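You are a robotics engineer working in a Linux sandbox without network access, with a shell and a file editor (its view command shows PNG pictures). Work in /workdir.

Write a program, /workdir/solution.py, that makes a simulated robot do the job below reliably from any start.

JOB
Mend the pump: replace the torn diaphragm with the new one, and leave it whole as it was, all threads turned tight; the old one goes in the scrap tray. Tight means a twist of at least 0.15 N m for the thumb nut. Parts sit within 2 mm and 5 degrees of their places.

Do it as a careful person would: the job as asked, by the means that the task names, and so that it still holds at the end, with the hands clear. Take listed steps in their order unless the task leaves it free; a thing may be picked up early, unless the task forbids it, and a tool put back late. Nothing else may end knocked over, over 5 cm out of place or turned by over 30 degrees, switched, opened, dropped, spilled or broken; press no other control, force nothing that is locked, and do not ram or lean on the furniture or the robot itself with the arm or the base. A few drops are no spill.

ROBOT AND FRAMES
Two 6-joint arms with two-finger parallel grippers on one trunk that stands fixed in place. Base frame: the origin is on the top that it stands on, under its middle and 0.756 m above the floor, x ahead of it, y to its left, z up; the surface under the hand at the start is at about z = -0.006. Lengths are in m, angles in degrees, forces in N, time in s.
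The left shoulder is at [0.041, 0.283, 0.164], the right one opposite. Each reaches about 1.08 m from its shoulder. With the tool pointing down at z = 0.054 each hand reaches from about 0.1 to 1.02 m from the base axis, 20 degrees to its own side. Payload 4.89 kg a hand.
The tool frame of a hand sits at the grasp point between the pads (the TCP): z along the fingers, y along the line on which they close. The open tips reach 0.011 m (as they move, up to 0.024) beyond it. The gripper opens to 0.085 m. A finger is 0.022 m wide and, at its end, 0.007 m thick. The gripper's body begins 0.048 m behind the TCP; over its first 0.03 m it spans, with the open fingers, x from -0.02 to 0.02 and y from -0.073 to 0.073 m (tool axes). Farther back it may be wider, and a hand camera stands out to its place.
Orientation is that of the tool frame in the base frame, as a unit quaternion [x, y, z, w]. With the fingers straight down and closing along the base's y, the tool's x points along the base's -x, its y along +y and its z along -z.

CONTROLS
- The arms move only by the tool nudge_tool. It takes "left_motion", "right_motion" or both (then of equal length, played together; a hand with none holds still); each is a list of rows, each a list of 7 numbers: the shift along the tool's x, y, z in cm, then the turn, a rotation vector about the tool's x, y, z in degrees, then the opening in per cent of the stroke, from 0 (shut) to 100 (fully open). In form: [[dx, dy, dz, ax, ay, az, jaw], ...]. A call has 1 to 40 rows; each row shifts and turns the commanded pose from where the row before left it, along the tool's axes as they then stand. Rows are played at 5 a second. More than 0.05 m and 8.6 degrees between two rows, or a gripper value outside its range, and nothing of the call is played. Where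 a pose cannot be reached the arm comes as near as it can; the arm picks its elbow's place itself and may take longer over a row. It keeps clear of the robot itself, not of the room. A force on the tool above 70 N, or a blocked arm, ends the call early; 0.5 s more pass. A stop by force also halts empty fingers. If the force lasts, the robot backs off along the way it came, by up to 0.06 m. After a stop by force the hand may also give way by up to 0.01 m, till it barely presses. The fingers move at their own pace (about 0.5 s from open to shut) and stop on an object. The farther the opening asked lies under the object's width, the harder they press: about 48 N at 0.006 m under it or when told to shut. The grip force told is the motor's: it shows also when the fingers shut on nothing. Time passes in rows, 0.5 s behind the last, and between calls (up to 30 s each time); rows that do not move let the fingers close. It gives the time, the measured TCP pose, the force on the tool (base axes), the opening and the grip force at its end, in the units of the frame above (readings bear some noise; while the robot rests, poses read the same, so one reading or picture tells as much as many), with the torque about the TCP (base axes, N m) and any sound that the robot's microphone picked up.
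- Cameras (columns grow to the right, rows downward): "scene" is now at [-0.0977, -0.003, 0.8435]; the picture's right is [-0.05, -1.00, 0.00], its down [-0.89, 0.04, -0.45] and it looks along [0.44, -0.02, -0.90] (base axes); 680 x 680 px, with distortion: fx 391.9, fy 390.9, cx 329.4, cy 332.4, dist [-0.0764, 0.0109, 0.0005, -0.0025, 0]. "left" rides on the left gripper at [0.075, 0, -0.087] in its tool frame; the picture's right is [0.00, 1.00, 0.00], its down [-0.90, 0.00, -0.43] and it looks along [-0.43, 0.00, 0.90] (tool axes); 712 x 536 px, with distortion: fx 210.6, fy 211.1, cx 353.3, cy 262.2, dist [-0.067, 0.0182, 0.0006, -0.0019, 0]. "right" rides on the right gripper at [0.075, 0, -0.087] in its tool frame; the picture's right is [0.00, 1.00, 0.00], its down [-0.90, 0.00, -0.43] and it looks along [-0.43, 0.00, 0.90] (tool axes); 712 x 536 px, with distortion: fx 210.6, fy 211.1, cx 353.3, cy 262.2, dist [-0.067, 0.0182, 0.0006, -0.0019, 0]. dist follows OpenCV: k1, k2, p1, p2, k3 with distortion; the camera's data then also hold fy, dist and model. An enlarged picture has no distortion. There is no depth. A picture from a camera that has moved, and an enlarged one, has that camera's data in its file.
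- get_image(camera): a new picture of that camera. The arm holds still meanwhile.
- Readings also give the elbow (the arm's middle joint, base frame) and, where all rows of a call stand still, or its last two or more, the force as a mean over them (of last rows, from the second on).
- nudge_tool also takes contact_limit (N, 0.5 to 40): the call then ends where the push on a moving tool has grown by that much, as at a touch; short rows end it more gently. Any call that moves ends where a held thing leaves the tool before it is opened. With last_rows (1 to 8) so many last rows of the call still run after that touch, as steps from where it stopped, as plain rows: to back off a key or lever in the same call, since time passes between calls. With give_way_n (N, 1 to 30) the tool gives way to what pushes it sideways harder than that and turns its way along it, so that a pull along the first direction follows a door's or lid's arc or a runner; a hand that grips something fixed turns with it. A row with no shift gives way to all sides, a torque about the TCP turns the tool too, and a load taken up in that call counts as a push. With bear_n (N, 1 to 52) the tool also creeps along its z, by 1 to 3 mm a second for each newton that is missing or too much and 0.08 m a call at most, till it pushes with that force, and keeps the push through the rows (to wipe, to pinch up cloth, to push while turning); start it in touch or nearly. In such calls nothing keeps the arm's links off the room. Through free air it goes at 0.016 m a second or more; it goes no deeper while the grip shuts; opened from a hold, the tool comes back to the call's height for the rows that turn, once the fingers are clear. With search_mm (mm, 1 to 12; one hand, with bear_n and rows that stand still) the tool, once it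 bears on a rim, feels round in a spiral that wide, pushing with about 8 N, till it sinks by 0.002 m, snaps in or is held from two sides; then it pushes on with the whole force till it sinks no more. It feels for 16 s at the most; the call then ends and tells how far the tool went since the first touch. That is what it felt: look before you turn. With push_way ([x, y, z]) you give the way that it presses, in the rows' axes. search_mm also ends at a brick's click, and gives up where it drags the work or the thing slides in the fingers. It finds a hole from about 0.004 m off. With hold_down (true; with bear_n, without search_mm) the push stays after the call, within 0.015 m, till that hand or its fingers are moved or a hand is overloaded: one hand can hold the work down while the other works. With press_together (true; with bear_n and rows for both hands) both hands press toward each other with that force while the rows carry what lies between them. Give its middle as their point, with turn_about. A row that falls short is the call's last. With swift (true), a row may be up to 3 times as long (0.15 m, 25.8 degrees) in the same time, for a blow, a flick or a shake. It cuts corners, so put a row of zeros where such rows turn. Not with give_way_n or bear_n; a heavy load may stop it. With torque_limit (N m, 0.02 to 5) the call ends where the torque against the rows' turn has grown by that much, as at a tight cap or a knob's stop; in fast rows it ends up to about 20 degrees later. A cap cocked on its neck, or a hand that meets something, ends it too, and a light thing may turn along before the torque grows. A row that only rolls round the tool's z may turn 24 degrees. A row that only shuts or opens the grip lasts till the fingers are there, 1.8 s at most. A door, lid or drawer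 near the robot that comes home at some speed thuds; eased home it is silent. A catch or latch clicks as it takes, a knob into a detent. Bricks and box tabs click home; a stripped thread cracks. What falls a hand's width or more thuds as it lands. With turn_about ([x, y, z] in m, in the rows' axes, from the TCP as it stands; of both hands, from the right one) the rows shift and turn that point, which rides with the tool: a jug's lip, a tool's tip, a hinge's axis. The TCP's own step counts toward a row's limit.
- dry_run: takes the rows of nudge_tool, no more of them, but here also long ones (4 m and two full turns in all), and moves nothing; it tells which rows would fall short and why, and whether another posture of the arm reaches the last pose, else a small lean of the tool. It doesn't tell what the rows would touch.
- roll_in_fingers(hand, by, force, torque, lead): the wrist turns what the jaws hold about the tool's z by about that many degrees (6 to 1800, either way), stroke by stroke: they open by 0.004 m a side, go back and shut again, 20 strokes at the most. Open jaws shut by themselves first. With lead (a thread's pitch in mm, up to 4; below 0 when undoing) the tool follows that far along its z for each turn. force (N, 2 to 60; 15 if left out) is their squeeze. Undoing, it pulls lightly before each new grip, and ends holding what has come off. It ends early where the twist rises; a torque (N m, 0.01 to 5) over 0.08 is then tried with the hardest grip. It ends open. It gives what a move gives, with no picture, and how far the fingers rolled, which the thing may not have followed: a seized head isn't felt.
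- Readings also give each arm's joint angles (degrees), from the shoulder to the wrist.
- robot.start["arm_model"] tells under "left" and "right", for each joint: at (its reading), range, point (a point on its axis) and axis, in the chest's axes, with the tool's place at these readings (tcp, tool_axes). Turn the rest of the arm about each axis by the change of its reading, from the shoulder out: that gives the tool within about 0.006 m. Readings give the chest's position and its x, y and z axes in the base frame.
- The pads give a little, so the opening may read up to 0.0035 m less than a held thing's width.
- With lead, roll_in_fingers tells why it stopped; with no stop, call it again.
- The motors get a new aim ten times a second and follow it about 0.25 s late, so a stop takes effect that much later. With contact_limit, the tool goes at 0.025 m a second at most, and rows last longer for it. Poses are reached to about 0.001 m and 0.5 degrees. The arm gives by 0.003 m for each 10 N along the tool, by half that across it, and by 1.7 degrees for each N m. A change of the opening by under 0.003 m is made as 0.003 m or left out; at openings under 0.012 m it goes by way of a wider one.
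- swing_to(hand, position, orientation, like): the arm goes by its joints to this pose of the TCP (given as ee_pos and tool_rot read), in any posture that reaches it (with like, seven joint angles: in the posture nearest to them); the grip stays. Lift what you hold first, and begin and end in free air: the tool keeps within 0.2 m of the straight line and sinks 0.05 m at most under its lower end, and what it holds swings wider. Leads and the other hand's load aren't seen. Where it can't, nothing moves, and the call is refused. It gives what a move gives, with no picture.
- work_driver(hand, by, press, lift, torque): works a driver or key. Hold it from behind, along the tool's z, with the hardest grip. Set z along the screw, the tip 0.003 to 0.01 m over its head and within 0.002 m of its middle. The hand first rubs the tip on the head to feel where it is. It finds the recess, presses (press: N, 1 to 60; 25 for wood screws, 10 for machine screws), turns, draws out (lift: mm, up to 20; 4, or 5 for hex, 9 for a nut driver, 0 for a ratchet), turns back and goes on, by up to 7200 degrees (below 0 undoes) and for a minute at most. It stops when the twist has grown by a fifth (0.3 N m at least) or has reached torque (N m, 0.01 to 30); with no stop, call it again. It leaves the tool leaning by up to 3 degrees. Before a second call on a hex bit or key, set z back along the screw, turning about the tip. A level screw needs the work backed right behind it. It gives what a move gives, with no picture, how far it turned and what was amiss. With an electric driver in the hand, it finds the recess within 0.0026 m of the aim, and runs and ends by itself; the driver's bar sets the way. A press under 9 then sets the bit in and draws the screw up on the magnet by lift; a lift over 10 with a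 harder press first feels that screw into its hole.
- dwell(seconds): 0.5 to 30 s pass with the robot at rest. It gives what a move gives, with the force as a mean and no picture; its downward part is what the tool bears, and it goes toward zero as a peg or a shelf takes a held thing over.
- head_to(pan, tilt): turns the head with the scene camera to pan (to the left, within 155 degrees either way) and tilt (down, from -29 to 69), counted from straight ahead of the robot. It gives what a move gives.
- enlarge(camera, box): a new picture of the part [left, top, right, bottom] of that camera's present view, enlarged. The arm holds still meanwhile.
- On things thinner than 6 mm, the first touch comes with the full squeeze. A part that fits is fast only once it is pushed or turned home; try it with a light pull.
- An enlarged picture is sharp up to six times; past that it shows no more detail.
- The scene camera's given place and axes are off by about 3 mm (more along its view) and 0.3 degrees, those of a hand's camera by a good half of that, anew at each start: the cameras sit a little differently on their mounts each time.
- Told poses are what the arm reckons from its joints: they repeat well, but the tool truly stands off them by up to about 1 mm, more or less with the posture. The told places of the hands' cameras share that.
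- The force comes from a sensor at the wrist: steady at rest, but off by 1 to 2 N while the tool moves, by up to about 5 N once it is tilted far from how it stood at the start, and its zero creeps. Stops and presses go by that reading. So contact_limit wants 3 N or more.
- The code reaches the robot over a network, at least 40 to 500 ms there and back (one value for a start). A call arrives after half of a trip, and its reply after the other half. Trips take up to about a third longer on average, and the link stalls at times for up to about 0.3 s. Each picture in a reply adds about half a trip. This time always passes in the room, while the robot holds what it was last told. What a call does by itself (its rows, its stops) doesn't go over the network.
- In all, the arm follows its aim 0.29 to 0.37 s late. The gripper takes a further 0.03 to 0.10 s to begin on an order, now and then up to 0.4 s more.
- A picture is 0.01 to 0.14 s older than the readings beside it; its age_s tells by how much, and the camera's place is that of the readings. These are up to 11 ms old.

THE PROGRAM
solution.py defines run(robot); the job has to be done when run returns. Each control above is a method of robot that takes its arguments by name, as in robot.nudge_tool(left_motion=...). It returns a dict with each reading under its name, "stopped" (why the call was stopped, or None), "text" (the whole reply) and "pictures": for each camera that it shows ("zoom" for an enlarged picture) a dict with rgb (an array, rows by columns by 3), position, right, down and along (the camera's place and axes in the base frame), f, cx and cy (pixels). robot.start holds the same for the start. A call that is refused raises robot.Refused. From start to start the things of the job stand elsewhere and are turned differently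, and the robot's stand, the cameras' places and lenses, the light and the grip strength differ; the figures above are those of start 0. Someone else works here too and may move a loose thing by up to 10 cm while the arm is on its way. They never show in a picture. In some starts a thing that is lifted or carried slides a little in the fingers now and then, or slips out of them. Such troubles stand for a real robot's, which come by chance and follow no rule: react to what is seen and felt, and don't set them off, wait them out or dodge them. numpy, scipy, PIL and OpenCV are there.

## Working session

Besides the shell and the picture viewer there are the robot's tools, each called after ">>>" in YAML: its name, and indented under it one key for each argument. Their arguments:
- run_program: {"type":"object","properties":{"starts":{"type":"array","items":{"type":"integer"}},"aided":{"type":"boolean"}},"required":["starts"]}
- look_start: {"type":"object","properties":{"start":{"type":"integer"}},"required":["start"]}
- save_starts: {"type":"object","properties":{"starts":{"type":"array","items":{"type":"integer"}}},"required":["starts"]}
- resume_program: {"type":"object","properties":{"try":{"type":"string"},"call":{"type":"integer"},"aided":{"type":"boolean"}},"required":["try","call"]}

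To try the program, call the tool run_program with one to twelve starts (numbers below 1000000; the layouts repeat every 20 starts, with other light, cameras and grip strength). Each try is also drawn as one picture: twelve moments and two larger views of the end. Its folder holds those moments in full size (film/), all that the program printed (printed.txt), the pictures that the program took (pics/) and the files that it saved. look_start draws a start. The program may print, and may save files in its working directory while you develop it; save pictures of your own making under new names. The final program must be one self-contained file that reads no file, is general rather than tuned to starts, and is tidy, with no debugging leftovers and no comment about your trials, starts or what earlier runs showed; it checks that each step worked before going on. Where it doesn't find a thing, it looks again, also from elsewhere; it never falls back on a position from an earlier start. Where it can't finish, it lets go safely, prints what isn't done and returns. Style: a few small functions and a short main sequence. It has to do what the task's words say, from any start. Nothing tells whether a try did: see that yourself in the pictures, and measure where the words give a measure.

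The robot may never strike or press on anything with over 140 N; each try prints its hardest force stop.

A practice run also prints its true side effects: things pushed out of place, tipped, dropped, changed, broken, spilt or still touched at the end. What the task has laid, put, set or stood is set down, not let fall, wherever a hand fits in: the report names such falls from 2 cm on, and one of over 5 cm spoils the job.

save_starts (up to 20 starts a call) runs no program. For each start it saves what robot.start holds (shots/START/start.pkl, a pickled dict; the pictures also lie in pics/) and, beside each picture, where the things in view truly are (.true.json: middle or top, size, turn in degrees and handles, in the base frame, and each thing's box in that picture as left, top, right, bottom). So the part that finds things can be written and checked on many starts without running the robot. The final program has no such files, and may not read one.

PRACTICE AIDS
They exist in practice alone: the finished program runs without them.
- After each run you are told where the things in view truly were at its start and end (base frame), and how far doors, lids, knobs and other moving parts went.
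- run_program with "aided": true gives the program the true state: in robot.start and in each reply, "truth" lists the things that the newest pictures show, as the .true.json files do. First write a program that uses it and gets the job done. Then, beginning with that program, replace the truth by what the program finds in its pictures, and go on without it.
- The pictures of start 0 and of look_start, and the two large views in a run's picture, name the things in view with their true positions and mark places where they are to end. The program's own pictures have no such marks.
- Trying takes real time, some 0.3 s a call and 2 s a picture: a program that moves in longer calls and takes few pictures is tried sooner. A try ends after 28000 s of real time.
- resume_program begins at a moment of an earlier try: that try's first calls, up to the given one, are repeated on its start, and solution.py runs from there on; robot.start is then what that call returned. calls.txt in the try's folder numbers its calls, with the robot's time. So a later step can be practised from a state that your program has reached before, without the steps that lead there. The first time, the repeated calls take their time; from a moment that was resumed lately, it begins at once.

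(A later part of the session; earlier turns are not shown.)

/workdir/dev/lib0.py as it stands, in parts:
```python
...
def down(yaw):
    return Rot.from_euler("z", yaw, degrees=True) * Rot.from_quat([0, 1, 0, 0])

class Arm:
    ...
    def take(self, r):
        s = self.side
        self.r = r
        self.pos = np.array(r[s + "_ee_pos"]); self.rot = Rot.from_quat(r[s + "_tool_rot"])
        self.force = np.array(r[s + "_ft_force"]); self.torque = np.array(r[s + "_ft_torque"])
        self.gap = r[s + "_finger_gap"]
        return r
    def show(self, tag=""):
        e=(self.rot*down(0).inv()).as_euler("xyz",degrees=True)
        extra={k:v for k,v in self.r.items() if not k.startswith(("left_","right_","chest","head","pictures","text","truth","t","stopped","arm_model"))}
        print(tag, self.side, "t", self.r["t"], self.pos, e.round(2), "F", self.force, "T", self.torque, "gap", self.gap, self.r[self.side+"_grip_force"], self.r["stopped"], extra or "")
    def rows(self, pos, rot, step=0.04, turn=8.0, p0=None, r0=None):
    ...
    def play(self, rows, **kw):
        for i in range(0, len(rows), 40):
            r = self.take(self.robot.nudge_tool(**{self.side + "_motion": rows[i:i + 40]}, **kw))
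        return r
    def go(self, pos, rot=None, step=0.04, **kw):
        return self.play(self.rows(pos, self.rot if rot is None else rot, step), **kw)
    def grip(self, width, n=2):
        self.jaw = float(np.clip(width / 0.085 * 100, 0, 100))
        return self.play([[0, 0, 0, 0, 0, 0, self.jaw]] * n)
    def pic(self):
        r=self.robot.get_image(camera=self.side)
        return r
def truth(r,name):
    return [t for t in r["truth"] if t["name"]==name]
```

>>> run_program:
  starts: [0]
  aided: true

```text
start 0: the program ran to its end; ended at 19 s after 17 calls; force stops 0; side effects: dp cover is still touched; picture: runs/003_start0/film.png
truly, at the start (base frame, m): new diaphragm middle [0.256, 0.145, 0.002], turned 3.0 degrees; valve plate middle [0.236, -0.002, 0.093], turned -96.0 degrees; head cover middle [0.245, -0.003, 0.114], turned -96.0 degrees; thumb nut middle [0.239, 0.035, 0.13], turned -96.0 degrees; thumb nut middle [0.232, -0.04, 0.13], turned -96.0 degrees; scrap top [0.352, -0.16, -0.002], turned -100.0 degrees; leaflet middle [0.565, 0.295, 0.126], turned -101.0 degrees; scrap tray middle [0.352, -0.16, 0.006], turned -100.0 degrees
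truly, at the end (base frame, m): new diaphragm middle [0.256, 0.145, 0.002], turned 3.0 degrees; valve plate middle [0.236, -0.002, 0.093], turned -96.0 degrees; head cover middle [0.245, -0.003, 0.114], turned -96.0 degrees; thumb nut middle [0.239, 0.035, 0.13], turned -96.0 degrees; thumb nut middle [0.232, -0.04, 0.13], turned -96.0 degrees; scrap top [0.352, -0.16, -0.002], turned -100.0 degrees; scrap tray middle [0.352, -0.16, 0.006], turned -100.0 degrees; leaflet middle [0.565, 0.295, 0.126], turned -101.0 degrees
54 -0.0024  0.2298] [ 0.01 -0.16 84.09] F [ 0.5 -1.  -0.4] T [0.14 0.07 0.  ] gap 0.0851 0.0 None {"right joints allow a turn about the tool's z of": [200.0, -140.0]}
taken dict_keys(['stopped', 'text', 'taken', 'truth', 'pictures'])
 right t 6.5 [ 0.2356 -0.0026  0.1709] [-0.11  0.56 83.68] F [0.  0.3 0.2] T [-0.03  0.    0.01] gap 0.0851 0.0 None {"right joints allow a turn about the tool's z of": [200.0, -140.0]}
{'position': array([ 0.2271, -0.0774,  0.2592]), 'right': array([-0.9938,  0.1107, -0.0021]), 'down': array([0.0994, 0.9007, 0.4229]), 'along': array([ 0.0487,  0.4201, -0.9062]), 'f': 549.4, 'cx': 355.4, 'cy': 358.4, 'age_s': 0.02} (539, 712, 3)
 left t 10.4 [0.2497 0.2501 0.3495] [ -0.    -0.16 -89.84] F [0.2 0.  0.3] T [0.01 0.03 0.01] gap 0.0851 0.0 None {"left joints allow a turn about the tool's z of": [90.0, -250.0]}
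 left t 12.7 [0.2328 0.1805 0.1587] [ -0.19 -43.41 -89.75] F [-1.7  0.6  0.9] T [ 0.04 -0.13  0.17] gap 0.0851 0.0 None {'left hand out of reach, approached as far as the arm can': "row 7 (row 7: the arm would meet the robot's body; short by 0.031 m and 7.0 degrees)", "left joints allow a turn about the tool's z of": [0.0, -10.0]}
touch right t 18.5 [ 0.232  -0.0396  0.1465] [ 0.    0.   84.09] F [ 0.  -0.2  0.9] T [ 0.05 -0.01  0.02] gap 0.0399 0.7 stopped in row 10 (right hand): the force on the tool changed by as much as was asked; the commanded pose now lies on the row's line, as far along as the tool got {"right joints allow a turn about the tool's z of": [210.0, -130.0]}
t: 18.5
left_ee_pos: [0.2327, 0.1806, 0.1587]
left_tool_rot: [0.657, 0.658, -0.262, 0.26]
left_ft_force: [-1.7, 1.0, 0.7]
left_ft_torque: [-0.02, -0.14, 0.17]
left_finger_gap: 0.0851
left_grip_force: 0.0
left_joint angles: [-22.5, -56.2, 0.0, 150.8, 74.8, 50.7, -119.5]
left_elbow: [-0.2642, 0.2781, 0.4011]
right_ee_pos: [0.232, -0.0396, 0.1465]
right_tool_rot: [-0.67, 0.743, 0.0, 0.0]
right_ft_force: [0.0, -0.2, 0.9]
right_ft_torque: [0.05, -0.01, 0.02]
right_finger_gap: 0.0399
right_grip_force: 0.7
right_joint angles: [47.0, -5.8, 0.0, 126.2, 120.5, 90.0, -37.1]
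right_elbow: [0.0259, -0.4461, 0.5869]
right joints allow a turn about the tool's z of: [210.0, -130.0]
chest position: [-0.0, -0.0, 0.164]
chest axes: [[1.0, 0.0, 0.0], [0.0, 1.0, 0.0], [0.0, 0.0, 1.0]]
head pan, tilt: [-2.8, 63.6]
stopped in row 10 (right hand): the force on the tool changed by as much as was asked; the commanded pose now lies on the row's line, as far along as the tool got
```

```bash
cd /workdir && head -30 runs/003_start0/printed.txt | tail -14; cat runs/003_start0/calls.txt; ls runs/003_start0/pics
cat > dev/mont.py <<'EOF'
import sys,numpy as np
from PIL import Image, ImageDraw
# usage: mont.py out cols scale files...   (file may end in :l,t,r,b)
out,cols,sc=sys.argv[1],int(sys.argv[2]),float(sys.argv[3])
ims=[]
for f in sys.argv[4:]:
    b=None
    if ':' in f: f,b=f.split(':'); b=tuple(map(int,b.split(',')))
    im=Image.open(f).convert('RGB')
    if b: im=im.crop(b)
    im=im.resize((int(im.width*sc),int(im.height*sc)),Image.LANCZOS)
    ImageDraw.Draw(im).text((2,2),'/'.join(f.replace('/pics','').split('/')[-2:]),fill=(255,255,0))
    ims.append(im)
w=max(i.width for i in ims);h=max(i.height for i in ims)
M=Image.new('RGB',(w*cols,h*((len(ims)+cols-1)//cols)))
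for k,i in enumerate(ims): M.paste(i,((k%cols)*w,(k//cols)*h))
M.save(out)
EOF
```

```text
right_elbow: [0.0271, -0.449, 0.5869]
right joints allow a turn about the tool's z of: [210.0, -140.0]
chest position: [-0.0, -0.0, 0.164]
chest axes: [[1.0, 0.0, 0.0], [0.0, 1.0, 0.0], [0.0, 0.0, 1.0]]
head pan, tilt: [-2.8, 63.6]
dict_keys(['stopped', 'text', 't', 'left_ee_pos', 'left_tool_rot', 'left_ft_force', 'left_ft_torque', 'left_finger_gap', 'left_grip_force', 'left_joint angles', 'left_elbow', 'right_ee_pos', 'right_tool_rot', 'right_ft_force', 'right_ft_torque', 'right_finger_gap', 'right_grip_force', 'right_joint angles', 'right_elbow', "right joints allow a turn about the tool's z of", 'chest position', 'chest axes', 'head pan, tilt', 'truth', 'pictures']) dict_keys([])
 right t 3.0 [ 0.2357 -0.0032  0.2298] [ 0.01 -0.16 84.16] F [ 0.3 -0.5 -0.5] T [0.09 0.06 0.  ] gap 0.0851 0.1 None {"right joints allow a turn about the tool's z of": [210.0, -140.0]}
 right t 4.0 [ 0.2354 -0.0024  0.2298] [ 0.    0.   84.09] F [ 0.4 -0.9 -0.4] T [0.14 0.07 0.  ] gap 0.0851 0.0 None {"right joints allow a turn about the tool's z of": [200.0, -140.0]}
 right t 5.1 [ 0.2354 -0.0024  0.2298] [ 0.01 -0.16 84.09] F [ 0.5 -1.  -0.4] T [0.14 0.07 0.  ] gap 0.0851 0.0 None {"right joints allow a turn about the tool's z of": [200.0, -140.0]}
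taken dict_keys(['stopped', 'text', 'taken', 'truth', 'pictures'])
 right t 6.5 [ 0.2356 -0.0026  0.1709] [-0.11  0.56 83.68] F [0.  0.3 0.2] T [-0.03  0.    0.01] gap 0.0851 0.0 None {"right joints allow a turn about the tool's z of": [200.0, -140.0]}
{'position': array([ 0.2271, -0.0774,  0.2592]), 'right': array([-0.9938,  0.1107, -0.0021]), 'down': array([0.0994, 0.9007, 0.4229]), 'along': array([ 0.0487,  0.4201, -0.9062]), 'f': 549.4, 'cx': 355.4, 'cy': 358.4, 'age_s': 0.02} (539, 712, 3)
 left t 10.4 [0.2497 0.2501 0.3495] [ -0.    -0.16 -89.84] F [0.2 0.  0.3] T [0.01 0.03 0.01] gap 0.0851 0.0 None {"left joints allow a turn about the tool's z of": [90.0, -250.0]}
 left t 12.7 [0.2328 0.1805 0.1587] [ -0.19 -43.41 -89.75] F [-1.7  0.6  0.9] T [ 0.04 -0.13  0.17] gap 0.0851 0.0 None {'left hand out of reach, approached as far as the arm can': "row 7 (row 7: the arm would meet the robot's body; short by 0.031 m and 7.0 degrees)", "left joints allow a turn about the tool's z of": [0.0, -10.0]}
1 3.0 s nudge_tool
2 4.0 s nudge_tool
3 5.1 s nudge_tool
4 5.2 s get_image
5 6.5 s nudge_tool
6 6.7 s get_image
7 6.9 s enlarge
8 7.1 s get_image
9 10.4 s nudge_tool
10 12.7 s nudge_tool
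11 12.8 s get_image
12 14.5 s nudge_tool
13 15.6 s nudge_tool
14 15.7 s get_image
15 18.5 s nudge_tool
16 18.7 s get_image
17 18.9 s get_image
000_left.json
000_left.png
000_right.json
000_right.png
000_scene.json
000_scene.png
005_right.json
005_right.png
007_right.json
007_right.png
008_zoom.json
008_zoom.png
009_scene.json
009_scene.png
013_left.json
013_left.png
016_right.json
016_right.png
019_left.json
019_left.png
020_right.json
020_right.png
```

```bash
cd /workdir && P=runs/003_start0/pics; python3 dev/mont.py /tmp/m.png 2 1 $P/005_right.png $P/007_right.png $P/009_scene.png:0,60,680,596 $P/019_left.png $P/020_right.png $P/008_zoom.png
```

```text
(no output)
```

View /tmp/m.png

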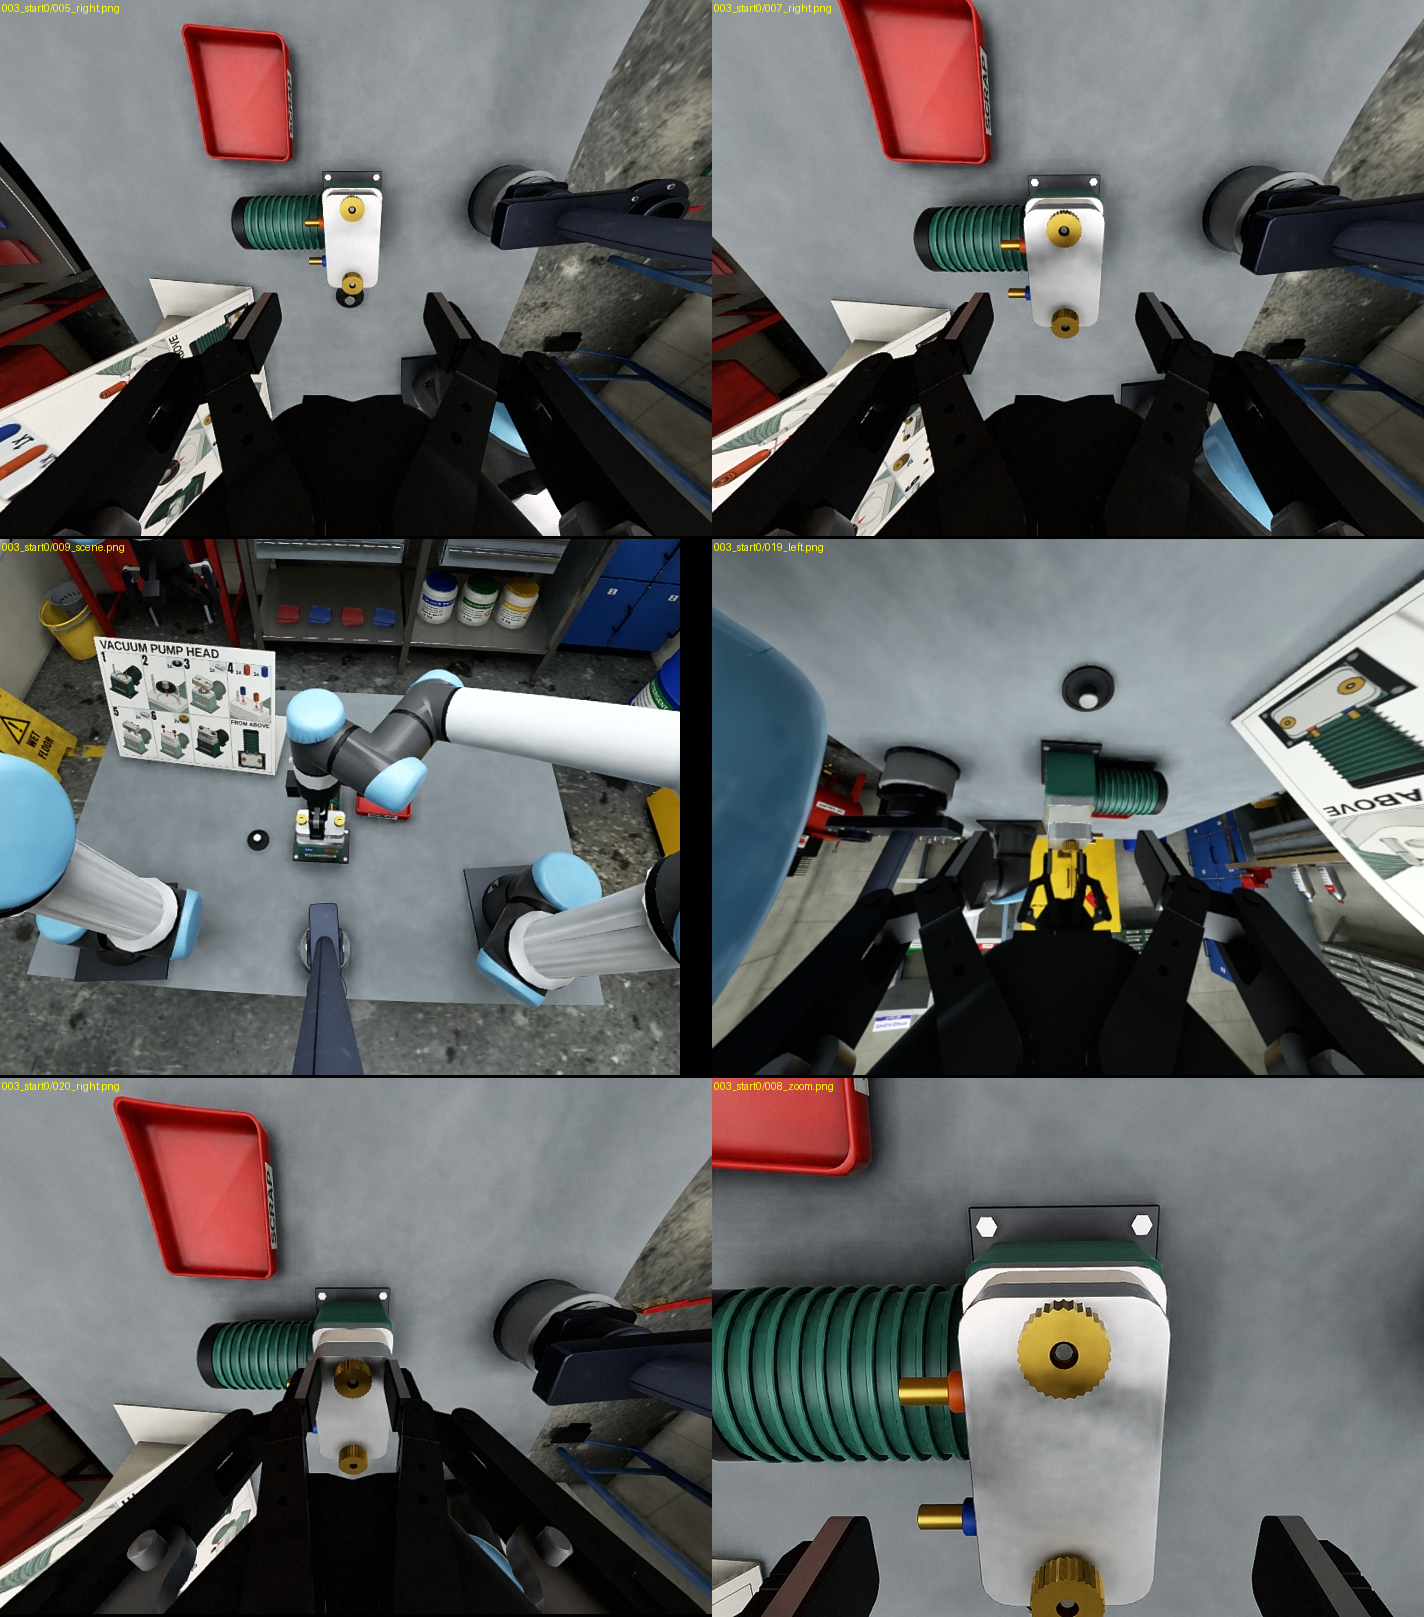

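```bash
cd /workdir && sed -i 's/if not k.startswith(("left_",/if "joints allow" not in k and not k.startswith(("left_",/; s/"text","truth","t","stopped"/"text","truth","stopped"/; s/extra={k:v for k,v in self.r.items() if/extra={k:v for k,v in self.r.items() if k!="t" and/' dev/lib0.py && cat > dev/e2.py <<'EOF'
def run(robot):
    R=Arm(robot,"right"); L=Arm(robot,"left")
    nuts=[np.array(t["centre"]) for t in truth(robot.start,"thumb nut")]
    R.jaw=45
    R.go(nuts[1]+[0,0,0.06],down(84)); R.show()
    for i in range(3): R.play([[0,0,0,0,0,0,R.jaw]]); R.show("zero")
    for i in range(5): R.play([[0,0.01,0.01,0,0,0,R.jaw]]); R.show("0.1mm")
    R.go(nuts[1]+[0,0,0.0195],down(84),step=0.01); R.show()
    R.grip(0.020); R.show("grip"); R.grip(0.03)
    for i in range(8):
        r=R.take(robot.roll_in_fingers(hand="right",by=-360,lead=-1.0,force=30)); R.show("roll"); print(r["text"].split("\n")[-1])
        p=R.pic(); print(truth(p,"thumb nut"))
        if R.gap<0.024: break
EOF
cat dev/lib0.py dev/e2.py > solution.py
```

```text
(no output)
```

>>> run_program:
  starts: [0]
  aided: true

```text
start 0: the program ran to its end; ended at 253 s after 26 calls; force stops 0; side effects: dp nut1 is still touched; picture: runs/004_start0/film.png
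truly, at the start (base frame, m): new diaphragm middle [0.256, 0.145, 0.002], turned 3.0 degrees; valve plate middle [0.236, -0.002, 0.093], turned -96.0 degrees; head cover middle [0.245, -0.003, 0.114], turned -96.0 degrees; thumb nut middle [0.239, 0.035, 0.13], turned -96.0 degrees; thumb nut middle [0.232, -0.04, 0.13], turned -96.0 degrees; scrap top [0.352, -0.16, -0.002], turned -100.0 degrees; leaflet middle [0.565, 0.295, 0.126], turned -101.0 degrees; scrap tray middle [0.352, -0.16, 0.006], turned -100.0 degrees
truly, at the end (base frame, m): new diaphragm middle [0.256, 0.145, 0.002], turned 3.0 degrees; valve plate middle [0.236, -0.002, 0.093], turned -96.0 degrees; head cover middle [0.245, -0.003, 0.114], turned -96.0 degrees; thumb nut middle [0.239, 0.035, 0.13], turned -96.0 degrees; thumb nut middle [0.232, -0.04, 0.141], turned 24.0 degrees; scrap top [0.352, -0.16, -0.002], turned -100.0 degrees; scrap tray middle [0.352, -0.16, 0.006], turned -100.0 degrees; leaflet middle [0.565, 0.295, 0.126], turned -101.0 degrees
, -0.04, 0.132], 'size': [0.022, 0.022, 0.013], 'yaw': -96.0, 'tilt': 0, 'foot_top_z': [0.126, 0.139]}]
roll right t 129.3 [ 0.2321 -0.0398  0.1518] [ 0.37  0.59 83.52] F [-0.2  0.1  0.1] T [-0.02 -0.02 -0.01] gap 0.0329 0.0 None {'fingers rolled': -360.0, 'strokes': 4}
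strokes: 4
[{'name': 'thumb nut', 'centre': [0.239, 0.035, 0.13], 'size': [0.022, 0.022, 0.013], 'yaw': -96.0, 'tilt': 0, 'foot_top_z': [0.124, 0.137]}, {'name': 'thumb nut', 'centre': [0.232, -0.04, 0.133], 'size': [0.022, 0.022, 0.013], 'yaw': -96.0, 'tilt': 0, 'foot_top_z': [0.127, 0.14]}]
roll right t 166.9 [ 0.2322 -0.04    0.1529] [ 0.28  0.83 83.35] F [-0.1 -0.3  0.2] T [ 0.05 -0.01  0.  ] gap 0.0329 0.1 None {'fingers rolled': -360.0, 'strokes': 4}
strokes: 4
[{'name': 'thumb nut', 'centre': [0.239, 0.035, 0.13], 'size': [0.022, 0.022, 0.013], 'yaw': -96.0, 'tilt': 0, 'foot_top_z': [0.124, 0.137]}, {'name': 'thumb nut', 'centre': [0.232, -0.04, 0.134], 'size': [0.022, 0.022, 0.013], 'yaw': -96.0, 'tilt': 0, 'foot_top_z': [0.128, 0.141]}]
roll right t 204.5 [ 0.2321 -0.0401  0.1531] [ 0.35  0.91 83.03] F [-0.2  0.   0.2] T [-0.01 -0.03  0.  ] gap 0.0336 0.1 None {'fingers rolled': -360.0, 'strokes': 4}
strokes: 4
[{'name': 'thumb nut', 'centre': [0.239, 0.035, 0.13], 'size': [0.022, 0.022, 0.013], 'yaw': -96.0, 'tilt': 0, 'foot_top_z': [0.124, 0.137]}, {'name': 'thumb nut', 'centre': [0.232, -0.04, 0.135], 'size': [0.022, 0.022, 0.013], 'yaw': -96.0, 'tilt': 0, 'foot_top_z': [0.129, 0.142]}]
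roll right t 243.8 [ 0.2318 -0.0399  0.1541] [-0.16  1.21 82.7 ] F [-0.1 -0.2  0.3] T [ 0.03 -0.01 -0.01] gap 0.0325 0.1 None {'fingers rolled': -360.0, 'strokes': 4}
strokes: 4
[{'name': 'thumb nut', 'centre': [0.239, 0.035, 0.13], 'size': [0.022, 0.022, 0.013], 'yaw': -96.0, 'tilt': 0, 'foot_top_z': [0.124, 0.137]}, {'name': 'thumb nut', 'centre': [0.232, -0.04, 0.136], 'size': [0.022, 0.022, 0.013], 'yaw': -96.0, 'tilt': 0, 'foot_top_z': [0.13, 0.143]}]
roll right t 253.1 [ 0.2319 -0.0401  0.159 ] [   1.12   -0.22 -157.52] F [-0.3  0.4  0. ] T [-0.05 -0.04 -0.01] gap 0.022 47.6 it has come off its thread and is still held {'fingers rolled': -120.0, 'strokes': 2}
stopped: it has come off its thread and is still held
[{'name': 'thumb nut', 'centre': [0.239, 0.035, 0.13], 'size': [0.022, 0.022, 0.013], 'yaw': -96.0, 'tilt': 0, 'foot_top_z': [0.124, 0.137]}, {'name': 'thumb nut', 'centre': [0.232, -0.04, 0.141], 'size': [0.022, 0.022, 0.013], 'yaw': 24.0, 'tilt': 2, 'foot_top_z': [0.134, 0.148]}]
```

```bash
cd /workdir && cut -c1-420 $(ls -d runs/* | tail -1)/printed.txt
```

```text
 right t 3.0 [ 0.2318 -0.04    0.1887] [-0.26  0.23 84.08] F [ 0.3 -0.5 -0.5] T [0.08 0.06 0.  ] gap 0.0381 0.1 None 
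zero right t 4.0 [ 0.2322 -0.0405  0.1891] [-0.25  0.07 84.08] F [ 0.4 -0.7 -0.1] T [0.11 0.06 0.  ] gap 0.0381 0.0 None 
zero right t 5.1 [ 0.2322 -0.0405  0.1891] [-0.25  0.07 84.08] F [ 0.5 -0.8 -0.1] T [0.11 0.06 0.  ] gap 0.0381 0.1 None 
zero right t 6.1 [ 0.2322 -0.0405  0.1891] [-0.25  0.07 84.08] F [ 0.3 -0.7 -0.1] T [0.11 0.05 0.  ] gap 0.0381 0.0 None 
0.1mm right t 7.2 [ 0.2322 -0.0405  0.1891] [-0.25  0.07 84.08] F [ 0.5 -0.7  0.2] T [0.11 0.07 0.01] gap 0.0381 0.1 None 
0.1mm right t 8.2 [ 0.2322 -0.0405  0.1891] [-0.25  0.07 84.08] F [ 0.4 -0.7  0. ] T [0.12 0.05 0.01] gap 0.0381 0.1 None 
0.1mm right t 9.2 [ 0.2322 -0.0405  0.1891] [-0.25  0.07 84.08] F [ 0.5 -0.7  0.1] T [0.11 0.07 0.  ] gap 0.0381 0.1 None 
0.1mm right t 10.3 [ 0.2322 -0.0405  0.1891] [-0.25  0.07 84.08] F [ 0.3 -0.6  0. ] T [0.09 0.04 0.  ] gap 0.0381 0.1 None 
0.1mm right t 11.3 [ 0.2322 -0.0405  0.1891] [-0.25  0.07 84.08] F [ 0.3 -0.6 -0.1] T [0.1  0.05 0.  ] gap 0.0381 0.1 None 
 right t 12.9 [ 0.2315 -0.0396  0.1494] [ 0.24  0.09 84.16] F [0.5 0.2 0.5] T [-0.04  0.08  0.  ] gap 0.0381 0.1 None 
grip right t 14.6 [ 0.2319 -0.0396  0.1495] [ 0.08  0.09 84.  ] F [ 4.2 -0.5  0.2] T [0.02 0.05 0.  ] gap 0.022 17.0 None 
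roll right t 53.9 [ 0.232  -0.0402  0.1507] [ 0.24  0.09 83.84] F [ 0.1 -0.4 -0.1] T [0.05 0.01 0.  ] gap 0.0329 0.1 None {'fingers rolled': -360.0, 'strokes': 4}
strokes: 4
[{'name': 'thumb nut', 'centre': [0.239, 0.035, 0.13], 'size': [0.022, 0.022, 0.013], 'yaw': -96.0, 'tilt': 0, 'foot_top_z': [0.124, 0.137]}, {'name': 'thumb nut', 'centre': [0.232, -0.04, 0.131], 'size': [0.022, 0.022, 0.013], 'yaw': -96.0, 'tilt': 0, 'foot_top_z': [0.125, 0.138]}]
roll right t 91.8 [ 0.2321 -0.0399  0.1514] [ 0.54  0.6  83.68] F [0.1 0.  0.1] T [ 0.    0.01 -0.01] gap 0.0329 0.0 None {'fingers rolled': -360.0, 'strokes': 4}
strokes: 4
[{'name': 'thumb nut', 'centre': [0.239, 0.035, 0.13], 'size': [0.022, 0.022, 0.013], 'yaw': -96.0, 'tilt': 0, 'foot_top_z': [0.124, 0.137]}, {'name': 'thumb nut', 'centre': [0.232, -0.04, 0.132], 'size': [0.022, 0.022, 0.013], 'yaw': -96.0, 'tilt': 0, 'foot_top_z': [0.126, 0.139]}]
roll right t 129.3 [ 0.2321 -0.0398  0.1518] [ 0.37  0.59 83.52] F [-0.2  0.1  0.1] T [-0.02 -0.02 -0.01] gap 0.0329 0.0 None {'fingers rolled': -360.0, 'strokes': 4}
strokes: 4
[{'name': 'thumb nut', 'centre': [0.239, 0.035, 0.13], 'size': [0.022, 0.022, 0.013], 'yaw': -96.0, 'tilt': 0, 'foot_top_z': [0.124, 0.137]}, {'name': 'thumb nut', 'centre': [0.232, -0.04, 0.133], 'size': [0.022, 0.022, 0.013], 'yaw': -96.0, 'tilt': 0, 'foot_top_z': [0.127, 0.14]}]
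roll right t 166.9 [ 0.2322 -0.04    0.1529] [ 0.28  0.83 83.35] F [-0.1 -0.3  0.2] T [ 0.05 -0.01  0.  ] gap 0.0329 0.1 None {'fingers rolled': -360.0, 'strokes': 4}
strokes: 4
[{'name': 'thumb nut', 'centre': [0.239, 0.035, 0.13], 'size': [0.022, 0.022, 0.013], 'yaw': -96.0, 'tilt': 0, 'foot_top_z': [0.124, 0.137]}, {'name': 'thumb nut', 'centre': [0.232, -0.04, 0.134], 'size': [0.022, 0.022, 0.013], 'yaw': -96.0, 'tilt': 0, 'foot_top_z': [0.128, 0.141]}]
roll right t 204.5 [ 0.2321 -0.0401  0.1531] [ 0.35  0.91 83.03] F [-0.2  0.   0.2] T [-0.01 -0.03  0.  ] gap 0.0336 0.1 None {'fingers rolled': -360.0, 'strokes': 4}
strokes: 4
[{'name': 'thumb nut', 'centre': [0.239, 0.035, 0.13], 'size': [0.022, 0.022, 0.013], 'yaw': -96.0, 'tilt': 0, 'foot_top_z': [0.124, 0.137]}, {'name': 'thumb nut', 'centre': [0.232, -0.04, 0.135], 'size': [0.022, 0.022, 0.013], 'yaw': -96.0, 'tilt': 0, 'foot_top_z': [0.129, 0.142]}]
roll right t 243.8 [ 0.2318 -0.0399  0.1541] [-0.16  1.21 82.7 ] F [-0.1 -0.2  0.3] T [ 0.03 -0.01 -0.01] gap 0.0325 0.1 None {'fingers rolled': -360.0, 'strokes': 4}
strokes: 4
[{'name': 'thumb nut', 'centre': [0.239, 0.035, 0.13], 'size': [0.022, 0.022, 0.013], 'yaw': -96.0, 'tilt': 0, 'foot_top_z': [0.124, 0.137]}, {'name': 'thumb nut', 'centre': [0.232, -0.04, 0.136], 'size': [0.022, 0.022, 0.013], 'yaw': -96.0, 'tilt': 0, 'foot_top_z': [0.13, 0.143]}]
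roll right t 253.1 [ 0.2319 -0.0401  0.159 ] [   1.12   -0.22 -157.52] F [-0.3  0.4  0. ] T [-0.05 -0.04 -0.01] gap 0.022 47.6 it has come off its thread and is still held {'fingers rolled': -120.0, 'strokes': 2}
stopped: it has come off its thread and is still held
[{'name': 'thumb nut', 'centre': [0.239, 0.035, 0.13], 'size': [0.022, 0.022, 0.013], 'yaw': -96.0, 'tilt': 0, 'foot_top_z': [0.124, 0.137]}, {'name': 'thumb nut', 'centre': [0.232, -0.04, 0.141], 'size': [0.022, 0.022, 0.013], 'yaw': 24.0, 'tilt': 2, 'foot_top_z': [0.134, 0.148]}]
```

```bash
cd /workdir && cat >> dev/lib0.py <<'EOF'
def settle(A,pos,rot,n=3,tag="settle",step=0.04):
    A.play(A.rows(pos,rot,step)+[[0,0,0,0,0,0,A.jaw]]*2)
    for i in range(n):
        e=np.asarray(pos)-A.pos; a=np.degrees((rot*A.rot.inv()).as_rotvec())
        print("   ",tag,(e*1000).round(1),a.round(2))
        if np.linalg.norm(e)<0.00025 and np.linalg.norm(a)<0.2: break
        A.play(A.rows(pos,rot)+[[0,0,0,0,0,0,A.jaw]]*1)
def zoom(A,box=(233,190,473,370)):
    return A.robot.enlarge(camera=A.side,box=list(box))
def tr(r):
    for t in r["truth"]:
        if t["name"] not in("scrap","leaflet","scrap tray"): print("      ",t["name"],t["centre"],t["size"],t["yaw"],t["tilt"],t["foot_top_z"])
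EOF
cat > dev/e3.py <<'EOF'
def run(robot):
    R=Arm(robot,"right")
    R.go(R.pos+[0,0,0.03],step=0.01); R.show()
    settle(R,R.pos,down(84)); R.pic(); zoom(R)
    settle(R,[0.2,-0.13,0.18],down(84))
    settle(R,[0.2,-0.13,0.03],down(84))
    R.go([0.2,-0.13,0.01],step=0.002,contact_limit=3); R.show("set"); zoom(R)
    R.grip(0.04); settle(R,[0.2,-0.13,0.05],down(84)); tr(R.pic()); zoom(R)
    R.go([0.2,-0.13,0.19]); settle(R,[0.239,0.035,0.19],down(84)); R.pic()
    settle(R,[0.239,0.035,0.1495],down(84),step=0.01); zoom(R)
    for i in range(3):
        r=R.take(robot.roll_in_fingers(hand="right",by=-1800,lead=-1.0,force=30)); R.show("roll")
        if R.gap<0.024: break
    R.jaw=0
    R.go(R.pos+[0,0,0.03],step=0.01); R.show()
    settle(R,R.pos,down(84)); R.pic(); zoom(R)
    settle(R,[0.2,-0.19,0.18],down(84))
    settle(R,[0.2,-0.19,0.03],down(84))
    R.go([0.2,-0.19,0.01],step=0.002,contact_limit=3); R.show("set"); zoom(R)
    R.grip(0.04); settle(R,[0.2,-0.19,0.05],down(84)); tr(R.pic()); zoom(R)
    R.jaw=85
    R.go([0.2,-0.19,0.19]); settle(R,[0.2355,-0.0025,0.18],down(84)); tr(R.pic()); zoom(R)
    settle(R,[0.2355,-0.0025,0.128],down(84),step=0.01); zoom(R)
    R.grip(0.048); R.show("grip cover"); R.pic(); zoom(R)
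    R.go(R.pos+[0,0,0.04],step=0.004); R.show("lift"); tr(R.pic()); zoom(R)
    R.go(R.pos+[0,0.06,0]); tr(R.pic()); zoom(R,(233,130,473,310))
    tr(robot.enlarge(camera="scene",box=[270,285,380,395]))
EOF
cat dev/lib0.py dev/e3.py > solution.py
```

```text
(no output)
```

>>> resume_program:
  try: "004_start0"
  call: 25
  aided: true

```text
start 0: the program ran to its end; ended at 543 s after 84 calls; force stops 0; side effects: dp cover is still touched; picture: runs/005_start0/film.png
truly, at the start (base frame, m): new diaphragm middle [0.256, 0.145, 0.002], turned 3.0 degrees; valve plate middle [0.236, -0.002, 0.093], turned -96.0 degrees; head cover middle [0.245, -0.003, 0.114], turned -96.0 degrees; thumb nut middle [0.239, 0.035, 0.13], turned -96.0 degrees; thumb nut middle [0.232, -0.04, 0.13], turned -96.0 degrees; scrap top [0.352, -0.16, -0.002], turned -100.0 degrees; leaflet middle [0.565, 0.295, 0.126], turned -101.0 degrees; scrap tray middle [0.352, -0.16, 0.006], turned -100.0 degrees
truly, at the end (base frame, m): new diaphragm middle [0.256, 0.145, 0.002], turned 3.0 degrees; valve plate middle [0.236, -0.002, 0.093], turned -96.0 degrees; inlet valve middle [0.238, 0.019, 0.106], turned -96.0 degrees; outlet valve middle [0.233, -0.023, 0.106], turned -96.0 degrees; head cover middle [0.245, 0.056, 0.153], turned -96.0 degrees; thumb nut middle [0.199, -0.191, 0.0], turned -90.0 degrees; thumb nut middle [0.201, -0.13, 0.0], turned -95.0 degrees; scrap top [0.352, -0.16, -0.002], turned -100.0 degrees; scrap tray middle [0.352, -0.16, 0.006], turned -100.0 degrees; leaflet middle [0.565, 0.295, 0.126], turned -101.0 degrees
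    settle [ 0.   0.4 -0.1] [-0.18 -0.32  0.  ]
       new diaphragm [0.256, 0.145, 0.002] [0.052, 0.052, 0.018] 3.0 0 [-0.006, 0.011]
       valve plate [0.236, -0.002, 0.093] [0.098, 0.054, 0.022] -96.0 0 [0.082, 0.104]
       head cover [0.245, -0.003, 0.114] [0.098, 0.073, 0.02] -96.0 0 [0.104, 0.124]
       thumb nut [0.199, -0.191, 0.0] [0.022, 0.022, 0.013] -90.0 0 [-0.006, 0.007]
       thumb nut [0.201, -0.13, 0.0] [0.022, 0.022, 0.013] -95.0 0 [-0.006, 0.007]
    settle [-0.1 -0.1  0.8] [-0.07  0.25  0.  ]
    settle [-0.1  0.1 -0.3] [-0.02 -0.32  0.  ]
    settle [-0.1  0.2 -0.2] [-0.02 -0.32  0.  ]
grip cover right t 537.3 [ 0.2356 -0.0016  0.128 ] [-0.24 -0.09 84.  ] F [-0.2 -0.2  0.8] T [ 0.04 -0.04 -0.01] gap 0.0539 47.2 None 
lift right t 540.7 [ 0.2353 -0.002   0.1676] [-0.24 -0.09 84.  ] F [-0.4 -0.1 -2.7] T [ 0.01 -0.05 -0.01] gap 0.0539 47.6 None 
       new diaphragm [0.256, 0.145, 0.002] [0.052, 0.052, 0.018] 3.0 0 [-0.006, 0.011]
       valve plate [0.236, -0.002, 0.093] [0.098, 0.054, 0.022] -96.0 0 [0.082, 0.104]
       head cover [0.245, -0.004, 0.153] [0.098, 0.073, 0.02] -96.0 0 [0.143, 0.163]
       thumb nut [0.199, -0.191, 0.0] [0.022, 0.022, 0.013] -90.0 0 [-0.006, 0.007]
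       thumb nut [0.201, -0.13, 0.0] [0.022, 0.022, 0.013] -95.0 0 [-0.006, 0.007]
       new diaphragm [0.256, 0.145, 0.002] [0.052, 0.052, 0.018] 3.0 0 [-0.006, 0.011]
       valve plate [0.236, -0.002, 0.093] [0.098, 0.054, 0.022] -96.0 0 [0.082, 0.104]
       inlet valve [0.238, 0.019, 0.106] [0.014, 0.014, 0.02] -96.0 0 [0.096, 0.116]
       outlet valve [0.233, -0.023, 0.106] [0.014, 0.014, 0.02] -96.0 0 [0.096, 0.116]
       head cover [0.245, 0.056, 0.153] [0.098, 0.073, 0.02] -96.0 0 [0.143, 0.163]
       thumb nut [0.199, -0.191, 0.0] [0.022, 0.022, 0.013] -90.0 0 [-0.006, 0.007]
       thumb nut [0.201, -0.13, 0.0] [0.022, 0.022, 0.013] -95.0 0 [-0.006, 0.007]
       new diaphragm [0.256, 0.145, 0.002] [0.052, 0.052, 0.018] 3.0 0 [-0.006, 0.011]
       valve plate [0.236, -0.002, 0.093] [0.098, 0.054, 0.022] -96.0 0 [0.082, 0.104]
       inlet valve [0.238, 0.019, 0.106] [0.014, 0.014, 0.02] -96.0 0 [0.096, 0.116]
       outlet valve [0.233, -0.023, 0.106] [0.014, 0.014, 0.02] -96.0 0 [0.096, 0.116]
       head cover [0.245, 0.056, 0.153] [0.098, 0.073, 0.02] -96.0 0 [0.143, 0.163]
       thumb nut [0.199, -0.191, 0.0] [0.022, 0.022, 0.013] -90.0 0 [-0.006, 0.007]
       thumb nut [0.201, -0.13, 0.0] [0.022, 0.022, 0.013] -95.0 0 [-0.006, 0.007]
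```

```bash
cd /workdir; cut -c1-220 $(ls -d runs/* | tail -1)/printed.txt | head -80; ls $(ls -d runs/* | tail -1)/pics/*.png | xargs -n1 basename | tr '\n' ' '
```

```text
 right t 254.5 [ 0.232  -0.0399  0.1899] [   1.12   -0.22 -157.52] F [-0.2 -0.1 -0.3] T [ 0.   -0.01 -0.01] gap 0.022 48.5 None 
    settle [0.2 0.  0.9] [ 0.07 -0.25 -0.09]
    settle [0.4 0.1 0. ] [ 0.09  0.24 -0.09]
    settle [-0.8  0.2 -1. ] [ 0.09  0.24 -0.09]
    settle [-0.3  0.3  0.1] [ 0.15 -0.17 -0.09]
    settle [-0.3  0.3  0.2] [ 0.18  0.32 -0.09]
    settle [-0.4  0.3 -0.8] [ 0.07 -0.25 -0.09]
    settle [ 0.4  0.8 -0.4] [-0.16  0.01 -0.09]
    settle [-0.6 -0.6  0.8] [-0.16  0.01 -0.09]
    settle [ 0.3 -0.4  0. ] [0.25 0.07 0.32]
set right t 276.7 [ 0.2008 -0.1301  0.0184] [ 0.32  0.02 83.92] F [-0.1  0.   0.9] T [ 0.03 -0.04  0.  ] gap 0.022 48.6 stopped in row 9 (right hand): the force on the tool changed by as much as was asked; the commanded 
    settle [ 0.   0.2 -0.5] [0.01 0.16 0.08]
    settle [0.1 0.2 0.6] [0.01 0.16 0.08]
    settle [ 0.3  0.5 -0.2] [-0.02 -0.32 -0.41]
       new diaphragm [0.256, 0.145, 0.002] [0.052, 0.052, 0.018] 3.0 0 [-0.006, 0.011]
       valve plate [0.236, -0.002, 0.093] [0.098, 0.054, 0.022] -96.0 0 [0.082, 0.104]
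       head cover [0.245, -0.003, 0.114] [0.098, 0.073, 0.02] -96.0 0 [0.104, 0.124]
       thumb nut [0.239, 0.035, 0.13] [0.022, 0.022, 0.013] -96.0 0 [0.124, 0.137]
       thumb nut [0.201, -0.13, 0.0] [0.022, 0.022, 0.013] -95.0 0 [-0.006, 0.007]
    settle [-0.4 -0.2  0.7] [-0.02 -0.32  0.08]
    settle [ 0.7 -0.3 -0.3] [0.02 0.32 0.08]
    settle [-0.2 -0.2 -0.1] [-0.01 -0.16 -0.32]
    settle [-0.2 -0.5 -0.1] [ 0.01  0.16 -0.09]
    settle [-0.2 -0.5 -0.1] [ 0.01  0.16 -0.09]
    settle [-0.3  0.8  0. ] [ 0.01  0.16 -0.09]
roll right t 365.4 [0.2394 0.0359 0.1517] [   1.06    0.02 -157.04] F [-0.2 -0.1  0.5] T [ 0.02 -0.03 -0.01] gap 0.0329 0.1 None {'fingers rolled': -840.0, 'strokes': 6}
roll right t 429.7 [0.2395 0.0357 0.1538] [  -0.04    0.36 -157.27] F [-0.9 -0.2  0.4] T [ 0.02 -0.12  0.  ] gap 0.0329 0.1 None {'fingers rolled': -720.0, 'strokes': 5}
roll right t 489.3 [0.2394 0.0355 0.16  ] [  -0.45   -0.49 -157.4 ] F [-0.2 -0.2 -0.1] T [ 0.01 -0.03 -0.01] gap 0.022 47.7 it has come off its thread and is still held {'fingers rolled': -720.0, 'strokes': 5}
 right t 490.7 [0.2391 0.0351 0.1906] [  -0.45   -0.49 -157.4 ] F [-0.9 -0.3 -0.3] T [ 0.04 -0.13 -0.01] gap 0.022 48.4 None 
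    settle [0.3 0.  0.5] [-0.09 -0.08  0.  ]
    settle [-0.8  0.1 -0.4] [-0.09 -0.08  0.  ]
    settle [ 0.3  0.  -0.3] [-0.09 -0.08  0.  ]
    settle [ 0.5 -0.7  0.4] [0.18 0.32 0.  ]
    settle [-0.6  0.5 -0.6] [0.18 0.32 0.  ]
    settle [ 0.2  0.2 -0.4] [ 0.07 -0.25  0.  ]
    settle [-0.9 -0.6 -0.4] [-0.24  0.09  0.  ]
    settle [-0.8  0.4 -0.3] [-0.24  0.09  0.  ]
    settle [0.1 0.3 1. ] [0.25 0.07 0.  ]
set right t 513.5 [ 0.1993 -0.1901  0.0192] [-0.09  0.24 84.  ] F [-0.2  0.1  1.1] T [ 0.01 -0.04  0.  ] gap 0.022 48.3 stopped in row 8 (right hand): the force on the tool changed by as much as was asked; the commanded 
    settle [ 0.2  0.3 -0.1] [-0.16  0.01  0.  ]
    settle [-0.5 -0.4  0.1] [-0.24  0.09  0.  ]
    settle [-0.6 -0.4  0.1] [ 0.22 -0.42  0.  ]
       new diaphragm [0.256, 0.145, 0.002] [0.052, 0.052, 0.018] 3.0 0 [-0.006, 0.011]
       valve plate [0.236, -0.002, 0.093] [0.098, 0.054, 0.022] -96.0 0 [0.082, 0.104]
       head cover [0.245, -0.003, 0.114] [0.098, 0.073, 0.02] -96.0 0 [0.104, 0.124]
       thumb nut [0.199, -0.191, 0.0] [0.022, 0.022, 0.013] -90.0 0 [-0.006, 0.007]
       thumb nut [0.201, -0.13, 0.0] [0.022, 0.022, 0.013] -95.0 0 [-0.006, 0.007]
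    settle [ 0.2 -0.2  0.7] [0.25 0.07 0.  ]
    settle [ 0.  -0.5 -0.2] [0.25 0.07 0.  ]
    settle [ 0.   0.4 -0.1] [-0.18 -0.32  0.  ]
       new diaphragm [0.256, 0.145, 0.002] [0.052, 0.052, 0.018] 3.0 0 [-0.006, 0.011]
       valve plate [0.236, -0.002, 0.093] [0.098, 0.054, 0.022] -96.0 0 [0.082, 0.104]
       head cover [0.245, -0.003, 0.114] [0.098, 0.073, 0.02] -96.0 0 [0.104, 0.124]
       thumb nut [0.199, -0.191, 0.0] [0.022, 0.022, 0.013] -90.0 0 [-0.006, 0.007]
       thumb nut [0.201, -0.13, 0.0] [0.022, 0.022, 0.013] -95.0 0 [-0.006, 0.007]
    settle [-0.1 -0.1  0.8] [-0.07  0.25  0.  ]
    settle [-0.1  0.1 -0.3] [-0.02 -0.32  0.  ]
    settle [-0.1  0.2 -0.2] [-0.02 -0.32  0.  ]
grip cover right t 537.3 [ 0.2356 -0.0016  0.128 ] [-0.24 -0.09 84.  ] F [-0.2 -0.2  0.8] T [ 0.04 -0.04 -0.01] gap 0.0539 47.2 None 
lift right t 540.7 [ 0.2353 -0.002   0.1676] [-0.24 -0.09 84.  ] F [-0.4 -0.1 -2.7] T [ 0.01 -0.05 -0.01] gap 0.0539 47.6 None 
       new diaphragm [0.256, 0.145, 0.002] [0.052, 0.052, 0.018] 3.0 0 [-0.006, 0.011]
       valve plate [0.236, -0.002, 0.093] [0.098, 0.054, 0.022] -96.0 0 [0.082, 0.104]
       head cover [0.245, -0.004, 0.153] [0.098, 0.073, 0.02] -96.0 0 [0.143, 0.163]
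       thumb nut [0.199, -0.191, 0.0] [0.022, 0.022, 0.013] -90.0 0 [-0.006, 0.007]
       thumb nut [0.201, -0.13, 0.0] [0.022, 0.022, 0.013] -95.0 0 [-0.006, 0.007]
       new diaphragm [0.256, 0.145, 0.002] [0.052, 0.052, 0.018] 3.0 0 [-0.006, 0.011]
       valve plate [0.236, -0.002, 0.093] [0.098, 0.054, 0.022] -96.0 0 [0.082, 0.104]
       inlet valve [0.238, 0.019, 0.106] [0.014, 0.014, 0.02] -96.0 0 [0.096, 0.116]
       outlet valve [0.233, -0.023, 0.106] [0.014, 0.014, 0.02] -96.0 0 [0.096, 0.116]
       head cover [0.245, 0.056, 0.153] [0.098, 0.073, 0.02] -96.0 0 [0.143, 0.163]
       thumb nut [0.199, -0.191, 0.0] [0.022, 0.022, 0.013] -90.0 0 [-0.006, 0.007]
       thumb nut [0.201, -0.13, 0.0] [0.022, 0.022, 0.013] -95.0 0 [-0.006, 0.007]
       new diaphragm [0.256, 0.145, 0.002] [0.052, 0.052, 0.018] 3.0 0 [-0.006, 0.011]
       valve plate [0.236, -0.002, 0.093] [0.098, 0.054, 0.022] -96.0 0 [0.082, 0.104]
       inlet valve [0.238, 0.019, 0.106] [0.014, 0.014, 0.02] -96.0 0 [0.096, 0.116]
       outlet valve [0.233, -0.023, 0.106] [0.014, 0.014, 0.02] -96.0 0 [0.096, 0.116]
       head cover [0.245, 0.056, 0.153] [0.098, 0.073, 0.02] -96.0 0 [0.143, 0.163]
       thumb nut [0.199, -0.191, 0.0] [0.022, 0.022, 0.013] -90.0 0 [-0.006, 0.007]
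       thumb nut [0.201, -0.13, 0.0] [0.022, 0.022, 0.013] -95.0 0 [-0.006, 0.007]
042_right.png 043_zoom.png 054_zoom.png 060_right.png 061_zoom.png 068_right.png 073_zoom.png 085_right.png 086_zoom.png 096_zoom.png 103_right.png 104_zoom.png 110_right.png 111_zoom.png 116_zoom.png 118_right.png 119_zoom.png 121_right.png 122_zoom.png 125_right.png 126_zoom.png 127_zoom.png 
```

```bash
cd /workdir && P=runs/005_start0/pics; python3 dev/mont.py /tmp/m.png 3 0.66 $P/043_zoom.png $P/054_zoom.png $P/061_zoom.png $P/073_zoom.png $P/111_zoom.png $P/119_zoom.png $P/122_zoom.png $P/126_zoom.png $P/127_zoom.png:0,100,680,640
```

```text
(no output)
```

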